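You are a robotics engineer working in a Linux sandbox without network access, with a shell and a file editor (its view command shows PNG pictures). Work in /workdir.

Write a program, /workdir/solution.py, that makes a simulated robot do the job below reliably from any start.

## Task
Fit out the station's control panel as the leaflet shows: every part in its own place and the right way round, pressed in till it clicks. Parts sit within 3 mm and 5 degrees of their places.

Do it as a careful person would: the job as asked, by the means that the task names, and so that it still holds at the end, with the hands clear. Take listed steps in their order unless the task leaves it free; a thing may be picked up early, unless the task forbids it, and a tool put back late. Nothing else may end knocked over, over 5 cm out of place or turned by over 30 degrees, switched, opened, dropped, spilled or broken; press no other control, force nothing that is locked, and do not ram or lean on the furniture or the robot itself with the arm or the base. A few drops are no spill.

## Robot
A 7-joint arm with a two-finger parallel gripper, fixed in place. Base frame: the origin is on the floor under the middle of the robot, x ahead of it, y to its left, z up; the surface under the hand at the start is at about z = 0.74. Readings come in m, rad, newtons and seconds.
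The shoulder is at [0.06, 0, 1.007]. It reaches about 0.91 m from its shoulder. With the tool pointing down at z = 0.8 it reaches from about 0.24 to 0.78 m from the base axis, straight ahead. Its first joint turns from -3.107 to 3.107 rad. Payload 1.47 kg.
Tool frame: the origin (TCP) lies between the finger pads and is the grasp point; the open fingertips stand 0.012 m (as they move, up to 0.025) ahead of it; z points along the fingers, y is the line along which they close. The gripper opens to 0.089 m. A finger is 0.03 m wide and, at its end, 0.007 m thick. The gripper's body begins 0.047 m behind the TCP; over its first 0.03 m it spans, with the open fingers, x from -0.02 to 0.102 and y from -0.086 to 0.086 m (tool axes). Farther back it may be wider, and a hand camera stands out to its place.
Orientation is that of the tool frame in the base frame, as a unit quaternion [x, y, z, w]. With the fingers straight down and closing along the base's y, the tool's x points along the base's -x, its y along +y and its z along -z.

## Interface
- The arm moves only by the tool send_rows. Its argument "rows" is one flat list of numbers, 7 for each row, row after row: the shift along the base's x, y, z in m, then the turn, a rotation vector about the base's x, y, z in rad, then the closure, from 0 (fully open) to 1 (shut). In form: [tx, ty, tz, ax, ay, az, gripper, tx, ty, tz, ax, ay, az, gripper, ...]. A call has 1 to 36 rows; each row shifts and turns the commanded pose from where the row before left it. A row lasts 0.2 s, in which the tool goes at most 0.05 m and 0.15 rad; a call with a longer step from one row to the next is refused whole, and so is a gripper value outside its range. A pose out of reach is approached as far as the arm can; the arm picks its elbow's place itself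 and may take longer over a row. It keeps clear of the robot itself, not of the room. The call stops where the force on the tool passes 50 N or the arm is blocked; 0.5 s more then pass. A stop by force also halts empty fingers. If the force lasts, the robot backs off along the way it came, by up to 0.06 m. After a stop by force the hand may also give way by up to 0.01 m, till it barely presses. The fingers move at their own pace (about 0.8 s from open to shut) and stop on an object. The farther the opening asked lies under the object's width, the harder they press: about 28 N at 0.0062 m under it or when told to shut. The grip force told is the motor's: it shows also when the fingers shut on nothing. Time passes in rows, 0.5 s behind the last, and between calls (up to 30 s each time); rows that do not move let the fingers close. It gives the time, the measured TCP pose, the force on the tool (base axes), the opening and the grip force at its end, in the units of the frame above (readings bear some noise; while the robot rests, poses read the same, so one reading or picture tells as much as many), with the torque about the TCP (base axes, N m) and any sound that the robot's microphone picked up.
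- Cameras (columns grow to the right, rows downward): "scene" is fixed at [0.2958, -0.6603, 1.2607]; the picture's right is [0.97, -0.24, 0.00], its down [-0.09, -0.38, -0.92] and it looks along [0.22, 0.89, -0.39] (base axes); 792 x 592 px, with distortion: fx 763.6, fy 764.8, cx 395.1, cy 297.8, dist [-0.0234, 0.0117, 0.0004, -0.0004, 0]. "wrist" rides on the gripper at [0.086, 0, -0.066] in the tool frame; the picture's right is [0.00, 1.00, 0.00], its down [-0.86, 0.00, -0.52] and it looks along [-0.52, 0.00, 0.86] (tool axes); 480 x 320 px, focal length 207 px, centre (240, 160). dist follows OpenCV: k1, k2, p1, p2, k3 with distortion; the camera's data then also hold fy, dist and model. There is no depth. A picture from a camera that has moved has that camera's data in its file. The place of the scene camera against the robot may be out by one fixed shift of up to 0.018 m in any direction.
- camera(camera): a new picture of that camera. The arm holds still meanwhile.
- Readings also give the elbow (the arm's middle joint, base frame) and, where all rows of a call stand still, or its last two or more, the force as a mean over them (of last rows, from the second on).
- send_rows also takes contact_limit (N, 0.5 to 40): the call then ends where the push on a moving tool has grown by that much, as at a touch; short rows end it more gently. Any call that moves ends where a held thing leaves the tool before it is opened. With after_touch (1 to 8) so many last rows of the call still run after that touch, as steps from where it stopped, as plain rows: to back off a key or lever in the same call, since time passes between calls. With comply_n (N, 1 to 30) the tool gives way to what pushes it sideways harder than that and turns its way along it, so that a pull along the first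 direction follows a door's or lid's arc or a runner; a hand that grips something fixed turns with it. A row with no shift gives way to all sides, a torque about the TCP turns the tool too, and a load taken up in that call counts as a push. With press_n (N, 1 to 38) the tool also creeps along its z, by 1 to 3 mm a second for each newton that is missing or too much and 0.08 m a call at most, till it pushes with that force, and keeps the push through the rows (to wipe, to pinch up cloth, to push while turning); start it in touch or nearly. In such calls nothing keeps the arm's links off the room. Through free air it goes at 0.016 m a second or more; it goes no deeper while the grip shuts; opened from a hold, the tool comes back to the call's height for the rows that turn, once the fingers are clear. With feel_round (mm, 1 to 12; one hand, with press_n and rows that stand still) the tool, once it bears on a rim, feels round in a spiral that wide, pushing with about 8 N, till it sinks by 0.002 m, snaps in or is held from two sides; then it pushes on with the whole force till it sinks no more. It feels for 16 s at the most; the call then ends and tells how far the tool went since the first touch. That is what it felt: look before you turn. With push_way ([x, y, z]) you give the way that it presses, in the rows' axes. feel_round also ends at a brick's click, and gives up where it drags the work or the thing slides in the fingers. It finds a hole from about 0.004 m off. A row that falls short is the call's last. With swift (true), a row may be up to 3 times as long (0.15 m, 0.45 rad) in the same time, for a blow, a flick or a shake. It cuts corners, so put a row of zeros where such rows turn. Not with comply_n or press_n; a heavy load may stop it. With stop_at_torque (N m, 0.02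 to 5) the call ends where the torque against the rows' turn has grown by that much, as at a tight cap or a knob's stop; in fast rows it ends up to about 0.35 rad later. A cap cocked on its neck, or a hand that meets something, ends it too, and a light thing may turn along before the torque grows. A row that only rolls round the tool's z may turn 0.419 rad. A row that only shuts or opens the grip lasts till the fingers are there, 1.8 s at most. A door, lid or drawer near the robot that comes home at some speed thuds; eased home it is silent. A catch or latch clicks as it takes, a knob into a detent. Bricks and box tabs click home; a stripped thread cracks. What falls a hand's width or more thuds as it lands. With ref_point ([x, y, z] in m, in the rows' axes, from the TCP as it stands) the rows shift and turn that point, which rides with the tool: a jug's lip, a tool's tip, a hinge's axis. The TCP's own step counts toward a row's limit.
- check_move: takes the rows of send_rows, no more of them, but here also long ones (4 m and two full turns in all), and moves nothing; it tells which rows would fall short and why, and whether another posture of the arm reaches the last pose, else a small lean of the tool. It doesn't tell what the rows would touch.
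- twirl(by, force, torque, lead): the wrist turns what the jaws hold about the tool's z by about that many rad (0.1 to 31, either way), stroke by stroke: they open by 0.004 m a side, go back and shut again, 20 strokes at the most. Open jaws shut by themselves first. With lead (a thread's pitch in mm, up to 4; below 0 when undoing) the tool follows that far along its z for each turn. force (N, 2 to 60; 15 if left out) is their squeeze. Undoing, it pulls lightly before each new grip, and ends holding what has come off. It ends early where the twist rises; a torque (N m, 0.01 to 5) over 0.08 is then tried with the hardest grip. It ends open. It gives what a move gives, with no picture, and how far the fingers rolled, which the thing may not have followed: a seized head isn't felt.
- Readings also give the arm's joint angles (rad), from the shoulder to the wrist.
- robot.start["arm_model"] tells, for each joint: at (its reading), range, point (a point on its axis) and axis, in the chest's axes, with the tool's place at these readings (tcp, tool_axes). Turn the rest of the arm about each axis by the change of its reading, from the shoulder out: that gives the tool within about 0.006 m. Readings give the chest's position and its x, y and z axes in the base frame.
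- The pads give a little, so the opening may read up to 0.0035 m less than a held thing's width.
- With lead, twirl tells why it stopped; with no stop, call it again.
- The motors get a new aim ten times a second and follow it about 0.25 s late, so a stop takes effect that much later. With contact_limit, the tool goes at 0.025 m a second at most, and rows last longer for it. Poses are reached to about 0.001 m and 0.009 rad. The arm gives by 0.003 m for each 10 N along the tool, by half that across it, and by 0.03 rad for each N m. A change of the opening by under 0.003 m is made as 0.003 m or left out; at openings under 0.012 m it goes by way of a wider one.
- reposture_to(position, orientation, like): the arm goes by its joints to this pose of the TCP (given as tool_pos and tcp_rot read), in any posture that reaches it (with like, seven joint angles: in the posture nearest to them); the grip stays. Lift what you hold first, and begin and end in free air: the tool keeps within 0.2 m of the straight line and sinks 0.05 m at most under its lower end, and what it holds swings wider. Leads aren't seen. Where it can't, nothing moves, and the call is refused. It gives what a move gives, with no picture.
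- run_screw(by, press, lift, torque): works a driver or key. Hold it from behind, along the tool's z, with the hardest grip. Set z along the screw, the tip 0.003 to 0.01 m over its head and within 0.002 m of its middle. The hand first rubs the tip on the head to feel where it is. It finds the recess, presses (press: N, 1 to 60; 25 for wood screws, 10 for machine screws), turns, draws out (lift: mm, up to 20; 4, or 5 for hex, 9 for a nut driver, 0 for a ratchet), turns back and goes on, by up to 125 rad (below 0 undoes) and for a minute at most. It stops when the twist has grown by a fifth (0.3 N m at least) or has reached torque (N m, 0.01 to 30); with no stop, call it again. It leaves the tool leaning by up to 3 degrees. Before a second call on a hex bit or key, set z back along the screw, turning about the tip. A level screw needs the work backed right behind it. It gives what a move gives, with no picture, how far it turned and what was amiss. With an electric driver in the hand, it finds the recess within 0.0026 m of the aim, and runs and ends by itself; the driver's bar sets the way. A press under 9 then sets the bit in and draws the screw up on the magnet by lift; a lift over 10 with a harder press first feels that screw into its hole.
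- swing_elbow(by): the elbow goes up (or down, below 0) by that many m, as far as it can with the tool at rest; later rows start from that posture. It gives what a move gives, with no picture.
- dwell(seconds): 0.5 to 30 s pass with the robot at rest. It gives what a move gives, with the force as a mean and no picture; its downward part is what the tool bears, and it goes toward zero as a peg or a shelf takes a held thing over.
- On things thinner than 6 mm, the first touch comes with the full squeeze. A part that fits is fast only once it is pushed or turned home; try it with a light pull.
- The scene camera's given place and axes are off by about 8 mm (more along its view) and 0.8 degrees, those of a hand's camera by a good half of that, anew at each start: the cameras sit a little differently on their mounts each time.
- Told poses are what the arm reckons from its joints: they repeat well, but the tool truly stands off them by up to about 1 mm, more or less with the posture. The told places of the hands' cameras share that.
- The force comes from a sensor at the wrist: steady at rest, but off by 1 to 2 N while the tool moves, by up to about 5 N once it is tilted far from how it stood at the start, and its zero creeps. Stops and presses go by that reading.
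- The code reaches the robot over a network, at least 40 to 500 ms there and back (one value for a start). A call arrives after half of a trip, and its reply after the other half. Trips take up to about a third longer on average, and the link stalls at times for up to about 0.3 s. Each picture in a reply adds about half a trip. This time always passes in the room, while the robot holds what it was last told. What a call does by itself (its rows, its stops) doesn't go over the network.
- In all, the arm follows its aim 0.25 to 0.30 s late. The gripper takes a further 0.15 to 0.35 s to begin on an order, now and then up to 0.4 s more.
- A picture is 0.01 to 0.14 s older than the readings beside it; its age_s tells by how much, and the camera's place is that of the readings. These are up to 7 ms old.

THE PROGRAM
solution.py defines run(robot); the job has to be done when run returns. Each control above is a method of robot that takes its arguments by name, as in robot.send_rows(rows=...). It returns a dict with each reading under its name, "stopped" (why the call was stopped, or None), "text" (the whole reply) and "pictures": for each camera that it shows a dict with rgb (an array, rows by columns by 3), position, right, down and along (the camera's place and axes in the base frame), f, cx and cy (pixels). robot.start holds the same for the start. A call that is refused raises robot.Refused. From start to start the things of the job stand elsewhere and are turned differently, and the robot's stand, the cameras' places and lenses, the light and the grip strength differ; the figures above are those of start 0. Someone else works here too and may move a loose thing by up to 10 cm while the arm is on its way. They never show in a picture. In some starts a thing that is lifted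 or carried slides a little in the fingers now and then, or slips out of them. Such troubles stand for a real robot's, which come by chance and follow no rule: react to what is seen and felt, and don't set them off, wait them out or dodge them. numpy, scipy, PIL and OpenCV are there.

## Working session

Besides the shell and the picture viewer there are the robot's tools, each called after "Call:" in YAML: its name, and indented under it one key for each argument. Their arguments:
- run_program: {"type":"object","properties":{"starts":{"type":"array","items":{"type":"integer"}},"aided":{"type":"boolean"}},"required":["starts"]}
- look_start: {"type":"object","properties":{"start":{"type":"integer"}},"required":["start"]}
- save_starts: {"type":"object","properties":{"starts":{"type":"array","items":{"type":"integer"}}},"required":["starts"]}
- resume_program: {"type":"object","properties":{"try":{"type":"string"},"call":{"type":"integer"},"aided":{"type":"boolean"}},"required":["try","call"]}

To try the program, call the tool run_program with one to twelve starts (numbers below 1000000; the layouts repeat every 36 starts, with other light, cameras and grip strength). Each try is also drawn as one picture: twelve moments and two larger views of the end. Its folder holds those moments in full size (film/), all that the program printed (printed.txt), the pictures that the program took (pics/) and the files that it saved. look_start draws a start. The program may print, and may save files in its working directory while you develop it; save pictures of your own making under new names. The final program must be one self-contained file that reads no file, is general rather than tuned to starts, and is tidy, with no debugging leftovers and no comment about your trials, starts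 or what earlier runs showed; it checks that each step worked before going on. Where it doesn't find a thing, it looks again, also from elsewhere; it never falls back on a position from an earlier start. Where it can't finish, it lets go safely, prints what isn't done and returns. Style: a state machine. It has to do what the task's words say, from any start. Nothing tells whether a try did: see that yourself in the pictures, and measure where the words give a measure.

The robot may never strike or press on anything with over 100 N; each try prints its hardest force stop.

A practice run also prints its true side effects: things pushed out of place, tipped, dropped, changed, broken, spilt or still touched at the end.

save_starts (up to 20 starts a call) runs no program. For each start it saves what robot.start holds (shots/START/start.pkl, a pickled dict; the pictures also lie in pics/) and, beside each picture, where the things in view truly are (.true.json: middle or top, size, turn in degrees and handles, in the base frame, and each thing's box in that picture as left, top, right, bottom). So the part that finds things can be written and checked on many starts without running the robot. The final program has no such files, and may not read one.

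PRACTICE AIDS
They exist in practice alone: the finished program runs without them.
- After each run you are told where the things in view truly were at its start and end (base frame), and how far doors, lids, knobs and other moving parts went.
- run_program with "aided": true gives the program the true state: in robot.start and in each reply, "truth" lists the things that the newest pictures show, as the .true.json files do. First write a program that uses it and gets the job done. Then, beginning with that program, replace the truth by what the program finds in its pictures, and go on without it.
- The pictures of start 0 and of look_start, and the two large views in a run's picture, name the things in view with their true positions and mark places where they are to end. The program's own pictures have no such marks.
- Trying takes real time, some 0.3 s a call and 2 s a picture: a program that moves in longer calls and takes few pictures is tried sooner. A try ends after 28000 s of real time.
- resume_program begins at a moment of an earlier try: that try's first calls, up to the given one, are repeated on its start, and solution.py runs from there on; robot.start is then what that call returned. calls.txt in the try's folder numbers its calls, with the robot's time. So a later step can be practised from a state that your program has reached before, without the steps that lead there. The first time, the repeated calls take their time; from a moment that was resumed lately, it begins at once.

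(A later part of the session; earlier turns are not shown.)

```bash
cd /workdir; cat src/i_job.py
```

```text
# ---------------------------------------------------------------- the job

# Where to look, in the panel's frame: x, y, and for close looks the hand's turn and leans.
SURVEY = ((-0.4, -0.1), (-0.3, 0.08), (-0.17, -0.13), (0, 0.06), (0.17, -0.13), (0.3, 0.08), (0.43, -0.1))
FARTHER = ((0.5, 0.15), (0.2, 0.2), (-0.2, 0.2), (-0.5, 0.15), (0, -0.16))
CLOSE_LOOKS = ((0.06, -0.02, -1.6, (0, 0.2)), (-0.05, -0.02, -1.6, (0.45, 0.2, 0)), (0, -0.02, 0, (0, 0.2)),
               (0.05, -0.02, 1.6, (0.45, 0.2, 0)), (-0.06, -0.02, 1.6, (0, 0.2)))
MOST_SETBACKS, MOST_TROUBLES = 18, 80
ALL_SIDES = (EX, EY, UP, -UP)
ON_PANEL = (0.002, 0.002, 0.0002, 0.0005, 0.0005, 0.003)
TRIAL_SHIFTS = (0, -1.1 * MM, 1.1 * MM)


class Job:
    """The state machine.  Each state does one step, checks it, and returns the next state."""

    def __init__(self, robot):
        self.hand, self.arm = Hand(robot), Arm(robot.start)
        self.scene = Scene(self.arm.shoulder)
        self.planner = Planner(self.arm, self.scene)
        self.bearings = [0.3, -0.3, 0.9, 0.0, -0.9, 0.6]
        self.views, self.troubles, self.snagged = [], 0, False
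        self.move = self.held = self.seat = self.trouble_spot = None

    def run(self, state):
        while state:
            mark(self, state)
            try:
                state = state()
            except (Fault, self.hand.robot.Refused) as trouble:
                note('FAULT', repr(trouble))
                state = self.recover

    # ---- moving and looking

    def travel(self, goal):
        hand, fixed = self.hand, self.scene.obstacles()
        boxes, legs = hand_solids(hand.opening, FULL_OPENING * (1 - hand.closure)), None
        hand.lift_elbow()
        if self.held is not None:
            boxes = np.vstack([boxes, placed(self.move.part.solid, self.held)])
            legs = low_route(self.arm, hand.aim, goal, boxes, fixed)
            note('NO LOW ROUTE') if legs is None else None
        legs = legs or high_route(self.arm, hand.aim, goal, boxes, fixed)
        if legs is None:
            raise Fault('no clear way')
        stopped = hand.follow(legs)
        distance, angle = gap_between(hand.tool, goal)
        note('travel', len(legs), (distance, angle), hand.posture.round(2))
        if stopped or distance > 0.008 or angle > 0.06:
            raise Fault(stopped or 'fell short')

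    def rise(self, by):
        if self.hand.straight(shifted(self.hand.aim, UP * by), 0.03):
            raise Fault(self.hand.reply['stopped'])

    def look(self):
        return self.scene.prepare(self.hand.picture())

    def look_at(self, target, distance, swing=0.0, leans=(0.5, 0.35, 0.2, 0, -0.2)):
        """A list with one view of the target, or with none if the arm can't get to one."""
        tools = [viewing(target, distance, heading(target - self.arm.shoulder) + swing, lean) for lean in leans]
        postures, reached = self.arm.solve(tools)
        reached &= clearance(with_arm(self.arm, postures, hand_solids(FULL_OPENING)), self.scene.obstacles()) > 0.015
        if not reached.any():
            return []
        self.hand.set_opening(FULL_OPENING)
        self.travel(tools[np.argmax(reached)])
        return [self.look()]

    def on_panel(self, x, y):
        return carry(self.scene.panel, np.array([x, y, 0.0]))

    # ---- holding

    def centred(self, held):
        """How a part sits once the fingers have pushed it to their middle and square to them."""
        shape = self.move.part.shape
        face = held[:3, np.argmax(np.abs(held[1, :3]))]
        held = spun(shape, held, np.cross(face, EY) * np.sign(face[1]))
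        return shifted(held, -EY * carry(held, shape.middle)[1])

    def is_holding(self):
        width = self.move.grasp.width
        return max(width - 5 * MM, MM) < self.hand.opening < width + 3.5 * MM

    def can_plug(self):
        """Whether the part, as it sits in the fingers, can be brought straight into its seat."""
        part, grasp, _ = self.move
        return abs(self.held[2, 2]) > np.cos(0.1) and self.planner.works(part, grasp, self.scene.seat_of(part))

    def check_grip(self, view):
        """Allow for a slide of the part in the fingers, and tell whether there was one."""
        held = find_slide(view, self.move.part.shape, self.held)
        if held is not None:
            self.held = held
            self.move = self.move._replace(grasp=self.move.grasp._replace(tool=inverse(held)))
        return held is not None

    def let_go(self):
        """Open the fingers and rise clear of the part."""
        part, hand = self.move.part, self.hand
        part.pose, part.lie, self.held = hand.tool @ self.held, 'flat', None
        hand.set_opening(self.move.grasp.opening)
        hand.rest()
        self.rise(HOVER)

    # ---- states

    def find_panel(self):
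        if not self.bearings:
            return self.finish
        hand, scene, bearing = self.hand, self.scene, self.bearings.pop(0)
        hand.mount[:], scene.leaflet = NOMINAL_MOUNT, None
        self.rise(max(BENCH_Z + 0.36 - hand.tool[2, 3], MM))
        goal = viewing(scene.shoulder + 0.5 * turn(UP * bearing) @ EX, 0.46, bearing, 0.35)
        posture = self.arm.solve([goal])[0][0]
        if not hand.reposture(goal, posture):
            for between in np.linspace(hand.posture, posture, 4)[1:]:
                T = self.arm.forward(between[None])[0][0]
                hand.reposture(shifted(T, UP * max(goal[2, 3] - T[2, 3], 0)), between)
        self.views = [hand.picture()]
        T, score = match_panel(self.views[0], scene.panel_shape)
        note('panel', T[:3, 3], score)
        if score < 0.48:
            return self.find_panel
        scene.panel = T
        return self.survey

    def survey(self):
        scene = self.scene
        for x, y in SURVEY:
            self.views += self.look_at(self.on_panel(x, y), 0.28)
        scene.panel, share = match_mount(self.views, scene.panel_shape, scene.panel, self.hand.mount)
        note('survey', share)
        return self.find_leaflet if share > 0.5 else self.find_panel

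    def find_leaflet(self):
        """Find the leaflet, to keep clear of it; failing that, the whole bench behind the panel is avoided."""
        scene = self.scene
        scene.leaflet = match_leaflet([scene.prepare(view) for view in self.views], scene.panel)
        for x in 0, -0.25, 0.25:
            if scene.leaflet is None:
                self.views += self.look_at(self.on_panel(x, 0.25), 0.4, 0.0, (0.9, 0.7, 0.5))
                scene.leaflet = match_leaflet(self.views, scene.panel)
        return self.calibrate

    def calibrate(self):
        """Measure the panel and the camera's mount together, from close by and from several sides."""
        scene, wide = self.scene, list(self.views)
        for x, y, swing, leans in CLOSE_LOOKS:
            self.views += self.look_at(self.on_panel(x, y), 0.21, swing, leans)
        scene.panel, share = fit_mount(self.views[1:], scene.panel_shape, scene.panel, self.hand.mount,
                                       (6, 4, 3, 2, 2, 1.5))
        note('calibrate', share, scene.panel[:3, 3])
        if share < 0.6 + 0.02 * len(self.bearings):
            return self.find_panel
        scene.map_bench([scene.prepare(view) for view in wide])
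        return self.find_parts

    def find_parts(self):
        """Find the loose parts in the pictures so far, and look farther afield while any is missing."""
        scene = self.scene
        views, self.views = [scene.prepare(view) for view in self.views], []
        scene.locate(views, (EX,))
        for x, y in FARTHER:
            if scene.lost:
                views += self.look_at(self.on_panel(x, y), 0.28)
                scene.locate(views, (EX,))
        return self.choose

    def choose(self):
        scene = self.scene
        for part in scene.loose:
            if part.setbacks > MOST_SETBACKS or (part.host and part.host.given_up):
                part.give_up()
        if not scene.loose or self.troubles > MOST_TROUBLES:
            return self.finish
        part = scene.loose[0]
        if part.pose is None or any(other.last_seen is not None for other in scene.lost):
            return self.search
        self.move = self.planner.next_move(part)
        part.setbacks += 0.3 if self.move else 3
        if self.move is None:
            part.lose()
            return self.search
        return self.inspect

    def inspect(self):
        scene, (part, grasp, _), believed = self.scene, self.move, self.move.part.pose
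        cramped = not self.planner.works(part, grasp, believed, MM)
        note('move', part.name, part.lie, upper_side(part.pose), 'plug' if self.move.place is None else upper_side(self.move.place), grasp.hold)
        self.hand.set_opening(grasp.opening)
        self.travel(withdrawn(part.pose @ grasp.tool, HOVER))
        views = [self.look()]
        scene.review(views, part)
        if not scene.refit(views, part) or any(other.last_seen is not None for other in scene.lost):
            return self.choose
        distance, angle = gap_between(believed, part.pose)
        if distance > 0.005 or angle > 0.15 or not (cramped or self.planner.works(part, grasp, part.pose)):
            return self.choose
        return self.take

    def take(self):
        (part, grasp, _), hand = self.move, self.hand
        goal = part.pose @ grasp.tool
        hand.follow([([withdrawn(goal, 0.045), goal], 0.005)], contact_limit=6)
        note('down', 1000 * (hand.tool[:3, 3] - goal[:3, 3]), gap_between(hand.tool, goal)[1])
        if gap_between(hand.tool, goal)[0] > 3 * MM:
            raise Fault('a finger met something')
        if grasp.dip:
            hand.straight(withdrawn(goal, -grasp.dip), 0.6 * MM, contact_limit=2.5)
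            note('dip', 1000 * (hand.tool[:3, 3] - goal[:3, 3]), hand.reply['stopped'], hand.reply['wrist_force'])
        hand.set_opening(grasp.width - 8 * MM)
        hand.rest()
        note('width', hand.opening, grasp.width, hand.reply['grasp_force'])
        if not self.is_holding():
            hand.set_opening(max(grasp.opening, hand.opening + 6 * MM))
            hand.rest()
            raise Fault('the fingers did not close on the part')
        self.held, self.snagged = self.centred(inverse(hand.tool) @ part.pose), False
        part.pose = part.last_seen = part.former_pose = None
        self.rise(LIFT)
        return self.align if self.move.place is None else self.set_down

    def set_down(self):
        """Lower the part till it touches.  One that has snagged before may hang lower than it seems to."""
        (part, _, place), hand = self.move, self.hand
        self.travel(shifted(place @ inverse(self.held), UP * (2 * LIFT if self.snagged else LIFT)))
        if self.check_grip(self.look()) and not self.planner.works(part, self.move.grasp, place):
            return self.put_away
        goal = place @ inverse(self.held)
        above = shifted(goal, UP * max(hand.aim[2, 3] - goal[2, 3] - 0.005, 3 * MM))
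        if not hand.follow([([above, shifted(goal, UP * 3 * MM)], 0.005)], contact_limit=6):
            hand.straight(shifted(goal, -UP * 2 * MM), MM, contact_limit=3)
        note('placed', 1000 * (hand.tool[:3, 3] - goal[:3, 3]), bool(hand.reply['stopped']), hand.reply['wrist_force'])
        early = hand.tool[2, 3] - goal[2, 3] > 6 * MM
        if (early and not self.snagged) or not self.is_holding():
            raise Fault('the part did not reach the bench')
        self.let_go()
        part.pose = shifted(place, -UP * (lowest(placed(part.solid, place)) - BENCH_Z))
        if early:
            part.lose()
        return self.choose

    def put_away(self):
        """Find a new place on the bench for the held part, to take it afresh from there."""
        part, grasp, _ = self.move
        part.setbacks += 0.5
        place = self.planner.any_place(part, grasp, self.hand.tool[:3, 3])
        if place is None or part.setbacks > 2 * MOST_SETBACKS:
            return self.lay_down
        self.move = Move(part, grasp, place)
        return self.set_down

    def lay_down(self):
        """As a last resort, lower the held part where it is till it touches, and let go of it."""
        part, hand = self.move.part, self.hand
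        height = lowest(placed(part.solid, hand.tool @ self.held)) - BENCH_Z
        hand.straight(shifted(hand.aim, -UP * (height + MM)), 0.004, contact_limit=4)
        self.let_go()
        part.lose()
        return self.choose

    def align(self):
        """Bring the held part just over its seat, measuring both in the same picture."""
        part, hand, scene = self.move.part, self.hand, self.scene
        self.seat, assembly = scene.seat_of(part), scene.assembly(part)
        self.travel(shifted(self.seat, UP * (scene.height_round(part) + 0.012)) @ inverse(self.held))
        for _ in range(4):
            view = self.look()
            self.check_grip(view)
            if not self.can_plug():
                self.rise(0.02)
                return self.put_away
            panel, share = fit_edges([view], assembly, scene.panel, ON_PANEL, (3, 2, 1.5),
                                     [(part.shape, view.tool @ self.held)])
            if share > 0.4:
                self.seat = blend(scene.seat_of(part), scene.seat_of(part, panel), 0.6)
            off = inverse(self.seat) @ hand.tool @ self.held
            note('seat', 1000 * (self.seat[:3, 3] - scene.seat_of(part)[:3, 3]), share, 'off', 1000 * off[:3, 3], np.degrees(turn_of(off[:3, :3])))
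            if off[2, 3] < part.depth + 6 * MM and np.linalg.norm(off[:2, 3]) < 1.5 * MM:
                break
            goal = shifted(self.seat, UP * (part.depth + 3.5 * MM)) @ inverse(self.held)
            above = shifted(goal, UP * max(hand.aim[2, 3] - goal[2, 3] - 0.005, 0))
            if hand.follow([([above, goal], 0.005)], contact_limit=6):
                raise Fault('the part met something over its seat')
        return self.plug

    def plug(self):
        """Lower the part into its socket and press ever harder till it clicks, unless it stands on the rim."""
        part, hand = self.move.part, self.hand
        goal = self.seat @ pose(None, EX * TRIAL_SHIFTS[part.misses % 3]) @ inverse(self.held)
        hand.clicked, heights = False, [np.inf]
        hand.follow([([shifted(goal, UP * (part.depth + 1.5 * MM)), shifted(goal, -UP * MM)], 0.002)], contact_limit=4)
        note('touch', 1000 * (inverse(self.seat) @ hand.tool @ self.held)[:3, 3], hand.clicked)
        for force in 10, 18, 27, 36:
            if hand.clicked or not self.is_holding():
                break
            hand.rest(5, press_n=force, comply_n=4)
            note('press', force, 1000 * (inverse(self.seat) @ hand.tool @ self.held)[:3, 3], np.degrees(turn_of((inverse(self.seat) @ hand.tool @ self.held)[:3, :3])), hand.reply['wrist_force'], hand.clicked)
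            heights.append(hand.tool[2, 3] - goal[2, 3])
            if heights[-1] > max(heights[-2] - 0.5 * MM, 2.5 * MM):
                break
        if not self.is_holding():
            raise Fault('the part has left the fingers')
        for force in force / 2, 4:
            hand.rest(3, press_n=force, comply_n=3)
        note('eased', 1000 * (inverse(self.seat) @ hand.tool @ self.held)[:3, 3], np.degrees(turn_of((inverse(self.seat) @ hand.tool @ self.held)[:3, :3])), hand.reply['wrist_force'])
        return self.release if hand.clicked else self.try_pull

    def try_pull(self):
        """No click was heard: the part counts as fast only if it is in its seat, unslid, and resists a light pull."""
        part, hand = self.move.part, self.hand
        deep = gap_between(hand.tool @ self.held, self.seat)[0] < 2 * MM
        resists = hand.straight(shifted(hand.aim, UP * (part.depth + 0.006)), 0.002, contact_limit=9)
        note('pull', deep, resists)
        if resists and deep and self.is_holding() and find_slide(self.look(), part.shape, self.held) is None:
            return self.release
        part.setbacks, part.misses = part.setbacks + 0.7, part.misses + 1
        self.rise(self.scene.height_round(part))
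        again = part.misses % 2 or part is self.scene.card
        return self.align if again and part.setbacks < MOST_SETBACKS else self.put_away

    def release(self):
        part, scene = self.move.part, self.scene
        self.let_go()
        view = self.look()
        scene.expect([view], part)
        match = judge([view], part.shape, self.seat)[0]
        note('verify', match)
        if match < 0:
            part.lose()
        else:
            part.pose, part.fitted = scene.seat_of(part), True
        return self.choose

    def search(self):
        """Look round where something went wrong, then over the whole bench while parts are missing."""
        scene = self.scene
        wanted = [part for part in scene.lost if part.last_seen is not None or part is scene.loose[0]]
        spots = [part.last_seen for part in wanted if part.last_seen is not None] + [self.trouble_spot]
        spot = next((spot for spot in spots if spot is not None), scene.panel[:3, 3]) * (1, 1, 0) + UP * BENCH_Z
        views = self.look_at(spot, 0.32) + [view for swing in (1.3, -1.3)
                                            for view in self.look_at(spot, 0.32, swing, (0, 0.2, -0.2, 0.4))]
        scene.review(views)
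        for part in scene.loose:
            if part.pose is not None and np.linalg.norm(part.middle - spot) < 0.12 and showing(views, part.middle, 3):
                scene.refit(showing(views, part.middle, 3), part)
        scene.locate(views, ALL_SIDES, spot)
        targets = [self.on_panel(x, y) for x, y in SURVEY + FARTHER]
        for target in sorted(targets, key=lambda target: np.linalg.norm(target - spot)):
            if not any(part.last_seen is not None or part in wanted for part in scene.lost):
                break
            new = self.look_at(target, 0.28)
            scene.review(new)
            views += new
            scene.locate(views, ALL_SIDES, target)
        for part in scene.lost:
            part.setbacks += 4 * (part in wanted or part.last_seen is not None)
            part.last_seen = None
        self.trouble_spot = None
        fallen = scene.card in wanted and scene.card.pose is not None and scene.card.lie != 'stowed'
        return self.read_card if fallen else self.choose

    def read_card(self):
        """Look at a fallen card's faces, to tell its top end by the print."""
        card = self.scene.card
        facing = heading(card.pose[:3, 1]) - heading(card.middle - self.arm.shoulder)
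        views = [view for swing in (facing, facing + np.pi)
                 for view in self.look_at(card.middle, 0.2, swing, (-0.35, -0.15, 0.1))]
        if views:
            self.scene.refit(views, card)
        return self.choose

    def recover(self):
        """After a fault: back off upward, by the joints if the arm is blocked, and see how the part is held."""
        hand = self.hand
        self.troubles += 1
        if self.troubles > MOST_TROUBLES:
            return self.finish if self.held is None else self.lay_down
        hand.rest(2)
        self.trouble_spot = hand.tool[:3, 3]
        if self.move:
            self.move.part.setbacks += 0.7
        if self.held is not None and not self.is_holding():
            self.move.part.last_seen, self.held = self.trouble_spot, None
        elif self.held is not None and self.move.place is not None:
            self.scene.shunned.append(self.move.place[:3, 3])
        clear = shifted(hand.aim, UP * np.clip(BENCH_Z + 0.2 - hand.aim[2, 3], MM, 0.08))
        if 'blocked' in str(hand.straight(clear, 0.02)):
            hand.reposture(clear, self.arm.solve([clear])[0][0])
        if self.held is None:
            return self.find_panel if self.scene.bench is None else self.search
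        self.check_grip(self.look())
        again, self.snagged = self.move.place is None and not self.snagged and self.can_plug(), True
        return self.align if again else self.put_away

    def finish(self):
        """Tell what is undone, and take the hand clear."""
        hand = self.hand
        undone = [part.name for part in self.scene.parts if not part.fitted]
        print('Not fitted: ' + ', '.join(undone) if undone else 'The panel is fitted out.')
        hand.straight(shifted(hand.aim, UP * np.clip(BENCH_Z + 0.25 - hand.aim[2, 3], MM, 0.15)), 0.03)
        return None


def run(robot):
    job = Job(robot)
    job.run(job.find_panel)
```

```bash
cd /workdir; cat src/a_head.py src/h_plan.py src/e_arm.py
```

```text
"""Fit out the control panel as its leaflet shows.

A state machine finds the panel and the loose parts with the wrist camera, by fitting box
models to its pictures.  Part by part, in the leaflet's order, it stands the part up on a
free spot of the bench, takes it from above, measures how it sits in the fingers, plugs it
in and presses it home.  Lengths are in metres, except in the shapes, which are in mm.
"""
import itertools
from collections import namedtuple

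import cv2
import numpy as np
from scipy import ndimage
from scipy.spatial.transform import Rotation

MM = 0.001
BENCH_Z = 0.74
EX, EY, UP = np.eye(3)


# ---------------------------------------------------------------- poses

def unit(v):
    return v / (np.linalg.norm(v, axis=-1, keepdims=True) + 1e-12)


def turn(rotvec):
    return cv2.Rodrigues(np.asarray(rotvec, float))[0]


def turn_of(R):
    return Rotation.from_matrix(R).as_rotvec()


def pose(R=None, p=(0, 0, 0)):
    T = np.eye(4)
    if R is not None:
        T[:3, :3] = R
    T[:3, 3] = p
    return T


def inverse(T):
    return pose(T[:3, :3].T, -T[:3, :3].T @ T[:3, 3])


def carry(T, points):
    return points @ T[:3, :3].T + T[:3, 3]


def shifted(T, by):
    """One pose or several, moved along the base's axes."""
    out = T.copy()
    out[..., :3, 3] += by
    return out


def heading(v):
    return float(np.arctan2(v[1], v[0]))


def wrap(angle):
    return (angle + np.pi) % (2 * np.pi) - np.pi


def gap_between(A, B):
    """Distance and angle between two poses."""
    cos = (np.sum(A[:3, :3] * B[:3, :3]) - 1) / 2
    return np.linalg.norm(A[:3, 3] - B[:3, 3]), np.arccos(np.clip(cos, -1, 1))



# ---------------------------------------------------------------- planning

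HOVER, LIFT, LEAST_ROOM = 0.055, 0.025, 0.2 * MM
WELL_INSIDE, ELBOW_ROOM, SETTING_ROOM = 0.2, 0.1, 0.006
GAPS = ((0.007, 0.6), (0.0035, 0))
LEANS = (0, -10, 10, -20, 20, -27, 27, -35, 35, -50, 50)
SIDES = (UP, EX, -EX, EY, -EY, -UP)
Grasp = namedtuple('Grasp', 'tool width opening hold dip', defaults=[0.0])
Move = namedtuple('Move', 'part grasp place')


def grasps(shape, closing, approaches, leeway=9):
    """Grasps in a part's frame that close along one of its axes, up to about leeway (mm) off its middle.

    hold tells how well the pads cover the part.
    """
    lo, hi = shape.lo[0], shape.hi[0]
    centre, width = np.where(closing, shape.middle, (lo + hi) / 2), np.abs(closing) @ shape.size
    face = (lo + hi) / 2 + (hi - lo) * ((np.indices((9, 9, 9)).reshape(3, -1).T + 0.5) / 9 - 0.5)
    face_area = np.prod((hi - lo)[closing == 0])
    tips = MM * np.array([(side, 0, depth) for side in range(-leeway, leeway + 1, 3)
                          for depth in np.arange(-leeway - 1.5, 11, 1.5)])
    out = []
    for approach, across in itertools.product(approaches, (closing, -closing)):
        R = np.array([np.cross(across, approach), across, approach]).T
        x, _, z = ((face - centre) @ R - tips[:, None]).transpose(2, 0, 1)
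        covered = np.sqrt(face_area * np.mean((np.abs(x) < 0.014) & (z < 0) & (z > -0.036), 1))
        inside = tips[:, 2] - ((shape.corners - centre) @ approach).min()
        for tip, size in zip(tips[inside < 0.04], covered[inside < 0.04]):
            if size > 0.008:
                tool = pose(R, centre + R @ tip - approach * fingertip_reach(width))
                hold = 2 * min(size / 0.024, 1) - abs(tip[0]) / 0.03
                out += [Grasp(tool, width, width + 2 * gap, hold + bonus) for gap, bonus in GAPS]
    return out


def pinches(shape, up, closing, approaches):
    """Grasps of a card by its edges: from just over it, the fingertips dip till they touch what it lies on."""
    width, face, out = np.abs(closing) @ shape.size, EY * np.sign(up[1]), []
    for approach, across in itertools.product(approaches, (closing, -closing)):
        R = np.array([np.cross(across, approach), across, approach]).T
        tilt = R[:, 0] @ face
        to_corner = -0.0155 * np.sign(tilt) * R[:, 0] * (abs(tilt) > 0.1)
        corner = shape.middle + 0.6 * to_corner * (1, 0, 1) + face * (shape.size[1] / 2 + MM)
        tool = pose(R, corner - to_corner - approach * fingertip_reach(width))
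        out += [Grasp(tool, width, width + 2 * gap, bonus - abs(tilt), shape.size[1] + 2 * MM) for gap, bonus in GAPS]
    return out


def leaning_grasps(shape, up, closing, toward, degrees, leeway=9):
    """Grasps that come from the part's upper side, leaning by so many degrees toward another side."""
    approaches = [-up * np.cos(a) - toward * np.sin(a) for a in np.radians(degrees)]
    if shape.size[1] < 0.005 and abs(up[1]) > 0.7:
        return pinches(shape, up, closing, approaches)
    return grasps(shape, closing, approaches, leeway)


def turning_grasps(shape, up, goal):
    """Grasps with which a part's side goal can be brought to the top."""
    return leaning_grasps(shape, up, np.cross(up, goal), goal, (30, 35, 45, 55, 60))


def shifting_grasps(shape, up, leeway):
    """Grasps from above of a part that has this direction of its own pointing upward."""
    out = []
    for closing in np.eye(3)[np.abs(up) < 0.72]:
        top = unit(up - closing * (up @ closing))
        out += leaning_grasps(shape, top, closing, np.cross(top, closing), LEANS, leeway)
    return out


def withdrawn(tools, by):
    """Tool poses raised by so much in the plane of their finger pads."""
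    closing = tools[..., :3, 1]
    return shifted(tools, by * unit(UP - closing * closing[..., 2:]))


def above_bench(candidates, T, housing_room=0.0):
    """The grasps that keep the hand off the bench with the part at this pose."""
    tools = T @ np.array([grasp.tool for grasp in candidates])
    kinds, keep = np.array([grasp.opening for grasp in candidates]), np.zeros(len(candidates), bool)
    for opening in np.unique(kinds):
        same = kinds == opening
        boxes = placed(hand_solids(opening, candidates[np.argmax(same)].width), tools[same])
        keep[same] = lowest(boxes) > BENCH_Z + 2 * MM
        keep[same] &= lowest(boxes[:, :len(body_boxes())]) > BENCH_Z + housing_room
    return list(itertools.compress(candidates, keep))


def settable(shape, candidates, up):
    """The grasps with which there is room enough to set a part on the bench with this side up."""
    return candidates and above_bench(candidates, resting(shape, up, 0, (0, 0)), SETTING_ROOM + 0.5 * MM)


class Planner:
    """Chooses grasps, and places on the bench."""

    def __init__(self, arm, scene):
        self.arm, self.scene, self.dice = arm, scene, np.random.default_rng(0)

    def comfort(self, candidates, tools, obstacles, least_room):
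        """How good it is to come down to each tool pose with its grasp: -inf without reach or room."""
        postures, reached = self.arm.solve(tools)
        reached &= self.arm.solve(withdrawn(tools, HOVER))[1]
        kinds, room = np.array([grasp.opening for grasp in candidates]), np.full(len(tools), -1.0)
        for opening in np.unique(kinds[reached]):
            same = reached & (kinds == opening)
            boxes = with_arm(self.arm, postures[same], hand_solids(opening, candidates[np.argmax(same)].width))
            room[same] = np.minimum(clearance(boxes, obstacles), lowest(boxes[:, :len(body_boxes())]) - BENCH_Z)
        return np.where(room > least_room, 2 * np.minimum(room / 0.01, 1) - strain(postures), -np.inf)

    def ranked(self, part, candidates, poses, least_room):
        """The grasps that work with the part at each of the poses, the best first."""
        obstacles = self.scene.obstacles(part)
        for T in poses:
            candidates = candidates and above_bench(candidates, T)
        if not candidates:
            return []
        tools = np.array([grasp.tool for grasp in candidates])
        merit = np.array([grasp.hold for grasp in candidates])
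        for T in poses:
            merit += self.comfort(candidates, T @ tools, obstacles, least_room) / len(poses)
        return [candidates[i] for i in np.argsort(-merit) if np.isfinite(merit[i])]

    def works(self, part, grasp, T, least_room=LEAST_ROOM):
        """Whether there is reach and room for a grasp with the part at this pose."""
        return bool(self.ranked(part, [grasp], [shifted(T, UP * MM)], least_room))

    def plugging_grasps(self, part):
        """Grasps from above, rather with the camera on the side where the panel is still empty."""
        return [grasp._replace(hold=grasp.hold + grasp.tool[0, 0]) for grasp in grasps(part.shape, EY, [-UP])]

    def next_grasps(self, part, up):
        """A few grasps, one of which has to work for a part to get on from resting with this side up."""
        if up @ UP > 0:
            return self.ranked(part, self.plugging_grasps(part), [self.scene.seat_of(part)], MM)[:1]
        goal = EY if up @ UP < 0 else UP
        found = turning_grasps(part.shape, up, goal)
        for side in up, goal:
            found = settable(part.shape, found, side)
        kinds = {tuple(grasp.tool[:3, :3].ravel()): grasp for grasp in sorted(found, key=lambda grasp: grasp.hold)}
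        return list(kinds.values())

    def free_spots(self, part, near):
        """Spots with room round them, well inside the bench, in easy reach and not far from a point."""
        scene = self.scene
        points = scene.grid[::4, ::4].reshape(-1, 3)
        points = points[scene.margin_on_bench(points) > 0.045]
        for spot in scene.shunned[-4:]:
            points = points[np.linalg.norm((points - spot)[:, :2], axis=1) > ELBOW_ROOM]
        radius = np.linalg.norm(points - scene.shoulder, axis=1)
        boxes = scene.obstacles(part)
        local = np.einsum('bij,nbj->nbi', boxes[:, :3], points[:, None] + UP * 0.01 - boxes[:, 3])
        free = np.linalg.norm(np.maximum(np.abs(local) - boxes[:, 4], 0), axis=2).min(1)
        merit = np.minimum(free, 0.09) - 0.12 * np.linalg.norm(points - near, axis=1)
        merit += 0.3 * np.minimum(scene.margin_on_bench(points), WELL_INSIDE)
        merit[free < np.linalg.norm(part.shape.size) / 2] = -np.inf
        order = np.argsort(-merit)[:np.isfinite(merit).sum()]
        rings = [order[(radius[order] > low) & (radius[order] <= low + 0.09)][:9] for low in (0.33, 0.42, 0.51, 0.6)]
        return list(points[np.concatenate(rings)])

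    def place_for(self, part, grasp, up, near, least_room, drop=0.0):
        """Where to set a part down, held so and with this side up, so that it can be taken on from there.

        After setbacks the choice varies, so as not to come back to the same place for ever.
        """
        spots = self.free_spots(part, near)
        if not spots:
            return None
        obstacles, yaws = self.scene.obstacles(part), np.radians(np.arange(0, 360, 15))
        poses = np.array([resting(part.shape, up, yaw, at) for at in spots for yaw in yaws])
        merit = self.comfort([grasp] * len(poses), shifted(poses, UP * drop) @ grasp.tool, obstacles, least_room)
        poses, merit = poses[np.isfinite(merit)], merit[np.isfinite(merit)]
        if not len(poses):
            return None
        onward = [self.comfort([other] * len(poses), poses @ other.tool, obstacles, least_room)
                  for other in self.next_grasps(part, up)]
        merit += np.max(onward or 0, 0) - 2 * np.linalg.norm(poses[:, :3, 3] - near, axis=1)
        merit += 12 * np.minimum(self.scene.margin_on_bench(poses[:, :3, 3]), WELL_INSIDE)
        merit += self.dice.normal(0, 0.1 * np.clip(part.setbacks - 2, 0, 2), len(merit))
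        return shifted(poses[np.argmax(merit)], UP * drop) if np.isfinite(merit.max()) else None

    def any_place(self, part, grasp, near):
        """Where to set a part down however it is held: upright if possible, and from as low as possible."""
        for drop in 0, 0.002, 0.005, 0.01, 0.02:
            for up in SIDES:
                if above_bench([grasp], shifted(resting(part.shape, up, 0, (0, 0)), UP * drop)):
                    place = self.place_for(part, grasp, up, near, 2 * MM, drop)
                    if place is not None:
                        return place
        return None

    def setting_down(self, part, candidates, up, least_room):
        tried = set()
        for grasp in self.ranked(part, settable(part.shape, candidates, up), [part.pose], least_room):
            kind = tuple(grasp.tool[:3, :3].ravel())
            if kind not in tried:
                tried.add(kind)
                place = self.place_for(part, grasp, up, part.middle, SETTING_ROOM)
                if place is not None:
                    return Move(part, grasp, place)
        return None

    def progress(self, part, least_room):
        """A move that plugs the part in (its place is None) or brings it a quarter turn nearer to upright."""
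        up = upper_side(part.pose)
        if up @ UP > 0:
            found = self.ranked(part, self.plugging_grasps(part), [part.pose, self.scene.seat_of(part)], least_room)
            return Move(part, found[0], None) if found else None
        for goal in (EY, -EY, EX, -EX) if up @ UP < 0 else (UP,):
            move = self.setting_down(part, turning_grasps(part.shape, up, goal), goal, least_room)
            if move:
                return move
        return None

    def shifting(self, part, least_room):
        """A move that takes a part to a free spot as it lies; a perched one may end with any side up."""
        up = part.pose[2, :3] if part.lie == 'perched' else upper_side(part.pose)
        candidates = shifting_grasps(part.shape, up, 9 if least_room > 2 * MM else 21)
        for goal in sorted(SIDES, key=lambda side: -side @ up)[:5 if part.lie == 'perched' else 1]:
            move = self.setting_down(part, candidates, goal, least_room)
            if move:
                return move
        return None

    def own_move(self, part, least_room):
        ways = {'flat': (self.progress, self.shifting), 'perched': (self.shifting,), 'stowed': (self.progress,)}
        return next(filter(None, (way(part, least_room) for way in ways[part.lie])), None)

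    def clearing(self, part):
        """A move that takes a close neighbour away from a part."""
        others = [other for other in self.scene.loose if other is not part and other.pose is not None
                  and other.lie != 'stowed' and np.linalg.norm(other.middle - part.middle) < 0.9 * ELBOW_ROOM]
        others.sort(key=lambda other: np.linalg.norm(other.middle - part.middle))
        self.scene.shunned.append(part.middle)
        return next(filter(None, (self.shifting(other, 2 * MM) for other in others)), None)

    def next_move(self, part):
        """The next move for a part's sake, with as much room round the hand as can be had; at worst it brushes by."""
        return (self.own_move(part, 3 * MM) or self.own_move(part, 1.2 * MM) or self.clearing(part)
                or self.own_move(part, LEAST_ROOM) or self.own_move(part, -1.2 * MM))


# ---------------------------------------------------------------- the arm

EASY_LOW = np.array([-2.1, -1.9, 0, 0.25, -2.0, 0.35, -2.65])
EASY_HIGH = np.array([1.72, 1.9, 0, 3.0, 2.0, 2.8, 2.65])
FULL_OPENING = 0.0888
NOMINAL_MOUNT = pose(turn(-EY * 0.544) @ turn(UP * np.pi / 2), (0.086, 0, -0.066))


class Arm:
    """Kinematics for many poses at once, kept to easy postures: elbow up, wrist unflipped."""

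    def __init__(self, start):
        model, chest = start['arm_model'], np.array(start['chest axes']).T
        self.rest = np.array(model['at'])
        self.axes = unit(np.array(model['axis']) @ chest.T)
        self.points = np.array(model['point']) @ chest.T + start['chest position']
        self.tool = pose(Rotation.from_matrix(chest @ np.array(model['tool_axes']).T).as_matrix(),
                         chest @ model['tcp'] + start['chest position'])
        self.shoulder = self.points[0]
        self.skew = np.cross(np.eye(3), self.axes[:, None])

    def forward(self, postures):
        """Tool poses, and a point on each joint's axis and its direction."""
        n = len(postures)
        R, t = np.tile(np.eye(3), (n, 1, 1)), np.zeros((n, 3))
        points, axes = np.empty((n, 7, 3)), np.empty((n, 7, 3))
        for i, K in enumerate(self.skew):
            angle = (postures[:, i] - self.rest[i])[:, None, None]
            points[:, i], axes[:, i] = R @ self.points[i] + t, R @ self.axes[i]
            R = R @ (np.eye(3) + np.sin(angle) * K + (1 - np.cos(angle)) * K @ K)
            t = points[:, i] - R @ self.points[i]
        frames = np.tile(np.eye(4), (n, 1, 1))
        frames[:, :3, :3], frames[:, :3, 3] = R, t
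        return frames @ self.tool, points, axes

    def solve(self, tools):
        """Postures for tool poses, and whether each one reaches its pose."""
        tools = np.asarray(tools)
        wrist = tools[:, :3, 3] - 0.25 * tools[:, :3, 2] - self.shoulder
        q = np.tile([0, 0.2, 0, 1.5, 0, 1.3, 0], (len(tools), 1))
        q[:, 0] = np.arctan2(wrist[:, 1], wrist[:, 0])
        spin = np.arctan2(tools[:, 1, 0] + tools[:, 0, 1], tools[:, 0, 0] - tools[:, 1, 1])
        q[:, 6] = wrap(q[:, 0] - spin)
        for _ in range(14):
            now, points, axes = self.forward(q)
            twist = Rotation.from_matrix(tools[:, :3, :3] @ now[:, :3, :3].transpose(0, 2, 1)).as_rotvec()
            error = np.c_[tools[:, :3, 3] - now[:, :3, 3], 0.3 * twist]
            J = np.concatenate([np.cross(axes, now[:, None, :3, 3] - points), 0.3 * axes], 2)
            J[:, 2] = 0
            step = np.linalg.solve(J @ J.transpose(0, 2, 1) + 1e-4 * np.eye(7), J @ error[..., None])[..., 0]
            q = np.clip(q + step / np.maximum(1, 2 * np.abs(step).max(1))[:, None], EASY_LOW, EASY_HIGH)
        return q, np.linalg.norm(error, axis=1) < 0.3 * MM


def strain(postures):
    """A cost that grows as a posture nears the bounds of the easy ones."""
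    room = np.minimum(postures - EASY_LOW, EASY_HIGH - postures)[:, 3:]
    return np.sum(np.maximum(1 - room / [0.4, 0.9, 0.5, 0.7], 0) ** 2, 1)


def pointing_down(yaw, lean=0.0):
    """Tool axes with x at this heading; a lean above zero raises the camera's side."""
    return turn(UP * yaw) @ np.diag([1.0, -1, -1]) @ turn(EY * lean)


def viewing(target, distance, yaw, lean):
    """The tool pose from which the wrist camera has the target a little above its picture's middle."""
    R = pointing_down(yaw, lean)
    return pose(R, target - R @ carry(NOMINAL_MOUNT, distance * unit(np.array([0, -0.15, 1]))))


class Fault(Exception):
    """A move did not end where it should."""


class Hand:
    """Moves the tool and takes pictures.  aim is the commanded pose, averaged from the scattering readings."""

    def __init__(self, robot):
        self.robot, self.reply = robot, robot.start
        self.closure = 0.0
        self.mount = NOMINAL_MOUNT.copy()
        self.aim, self.readings, self.clicked = self.tool, 1, False

    @property
    def tool(self):
        return pose(Rotation.from_quat(self.reply['tcp_rot']).as_matrix(), self.reply['tool_pos'])

    @property
    def opening(self):
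        return self.reply['gripper_width']

    @property
    def posture(self):
        return np.array(self.reply['joint angles'])

    def send(self, steps, **options):
        rows = [float(v) for step in steps for v in (*step, self.closure)]
        self.reply = self.robot.send_rows(rows=rows, **options)
        heard = str(self.reply.get('heard'))
        self.clicked = (self.clicked or 'snap' in heard or 'click' in heard) and 'pop' not in heard
        for step in steps:
            self.aim = pose(turn(step[3:]) @ self.aim[:3, :3], self.aim[:3, 3] + step[:3])
        if self.reply['stopped'] or 'press_n' in options or gap_between(self.aim, self.tool)[0] > 3 * MM:
            self.aim, self.readings = self.tool, 0
        elif np.any(steps):
            self.readings = min(self.readings + 1, 8)
            self.aim = blend(self.aim, self.tool, 1 / self.readings)
        return self.reply

    def rest(self, rows=1, **options):
        return self.send([np.zeros(6)] * rows, **options)

    def set_opening(self, opening):
        """Takes effect with the next rows."""
        self.closure = float(np.clip(1 - opening / FULL_OPENING, 0, 1))

    def follow(self, legs, **options):
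        """Go through the legs, each a list of poses and the longest row in m.  Tells why it stopped, if it did."""
        steps, at = [], self.aim
        for poses, stride in legs:
            for T in paced([at] + list(poses), stride):
                steps.append(np.r_[T[:3, 3] - at[:3, 3], turn_of(T[:3, :3] @ at[:3, :3].T)])
                at = T
        steps += [np.zeros(6)] * 2
        for first in range(0, len(steps), 36):
            if self.send(steps[first:first + 36], **options)['stopped']:
                break
        return self.reply['stopped']

    def straight(self, goal, stride, **options):
        return self.follow([([goal], stride)], **options)

    def reposture(self, T, posture):
        try:
            self.reply = self.robot.reposture_to(position=T[:3, 3].tolist(), like=posture.tolist(),
                                                 orientation=Rotation.from_matrix(T[:3, :3]).as_quat().tolist())
        except self.robot.Refused:
            return False
        self.aim, self.readings = self.tool, 0
        return not self.reply['stopped'] and not self.rest(2)['stopped']

    def lift_elbow(self):
        """The elbow strays sideways as the arm works; the plans count on it being up."""
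        for _ in range(5):
            if abs(self.posture[2]) > 0.5:
                self.reply = self.robot.swing_elbow(by=0.3)

    def picture(self):
        return View(self.robot.camera(camera='wrist')['pictures']['wrist'], self.tool, self.opening, self.mount)


def blend(A, B, s):
    return pose(turn(s * turn_of(B[:3, :3] @ A[:3, :3].T)) @ A[:3, :3], A[:3, 3] + s * (B[:3, 3] - A[:3, 3]))


def paced(poses, stride):
    """The ends of the rows along a chain of poses, easing in and out."""
    sizes = [max(d / stride, a / min(0.14, 6 * stride)) for d, a in map(gap_between, poses, poses[1:])]
    along = np.r_[0, np.cumsum(sizes)]
    weights = np.ones(1)
    while weights.sum() < along[-1]:
        k = np.arange(len(weights) + 1)
        weights = np.minimum(1, 0.45 * (1 + np.minimum(k, k[::-1])))
    places = np.interp(np.cumsum(weights) / weights.sum() * along[-1], along, np.arange(len(poses)))
    whole = np.minimum(places.astype(int), len(poses) - 2)
    return [blend(poses[i], poses[i + 1], s - i) for i, s in zip(whole, places)]
```

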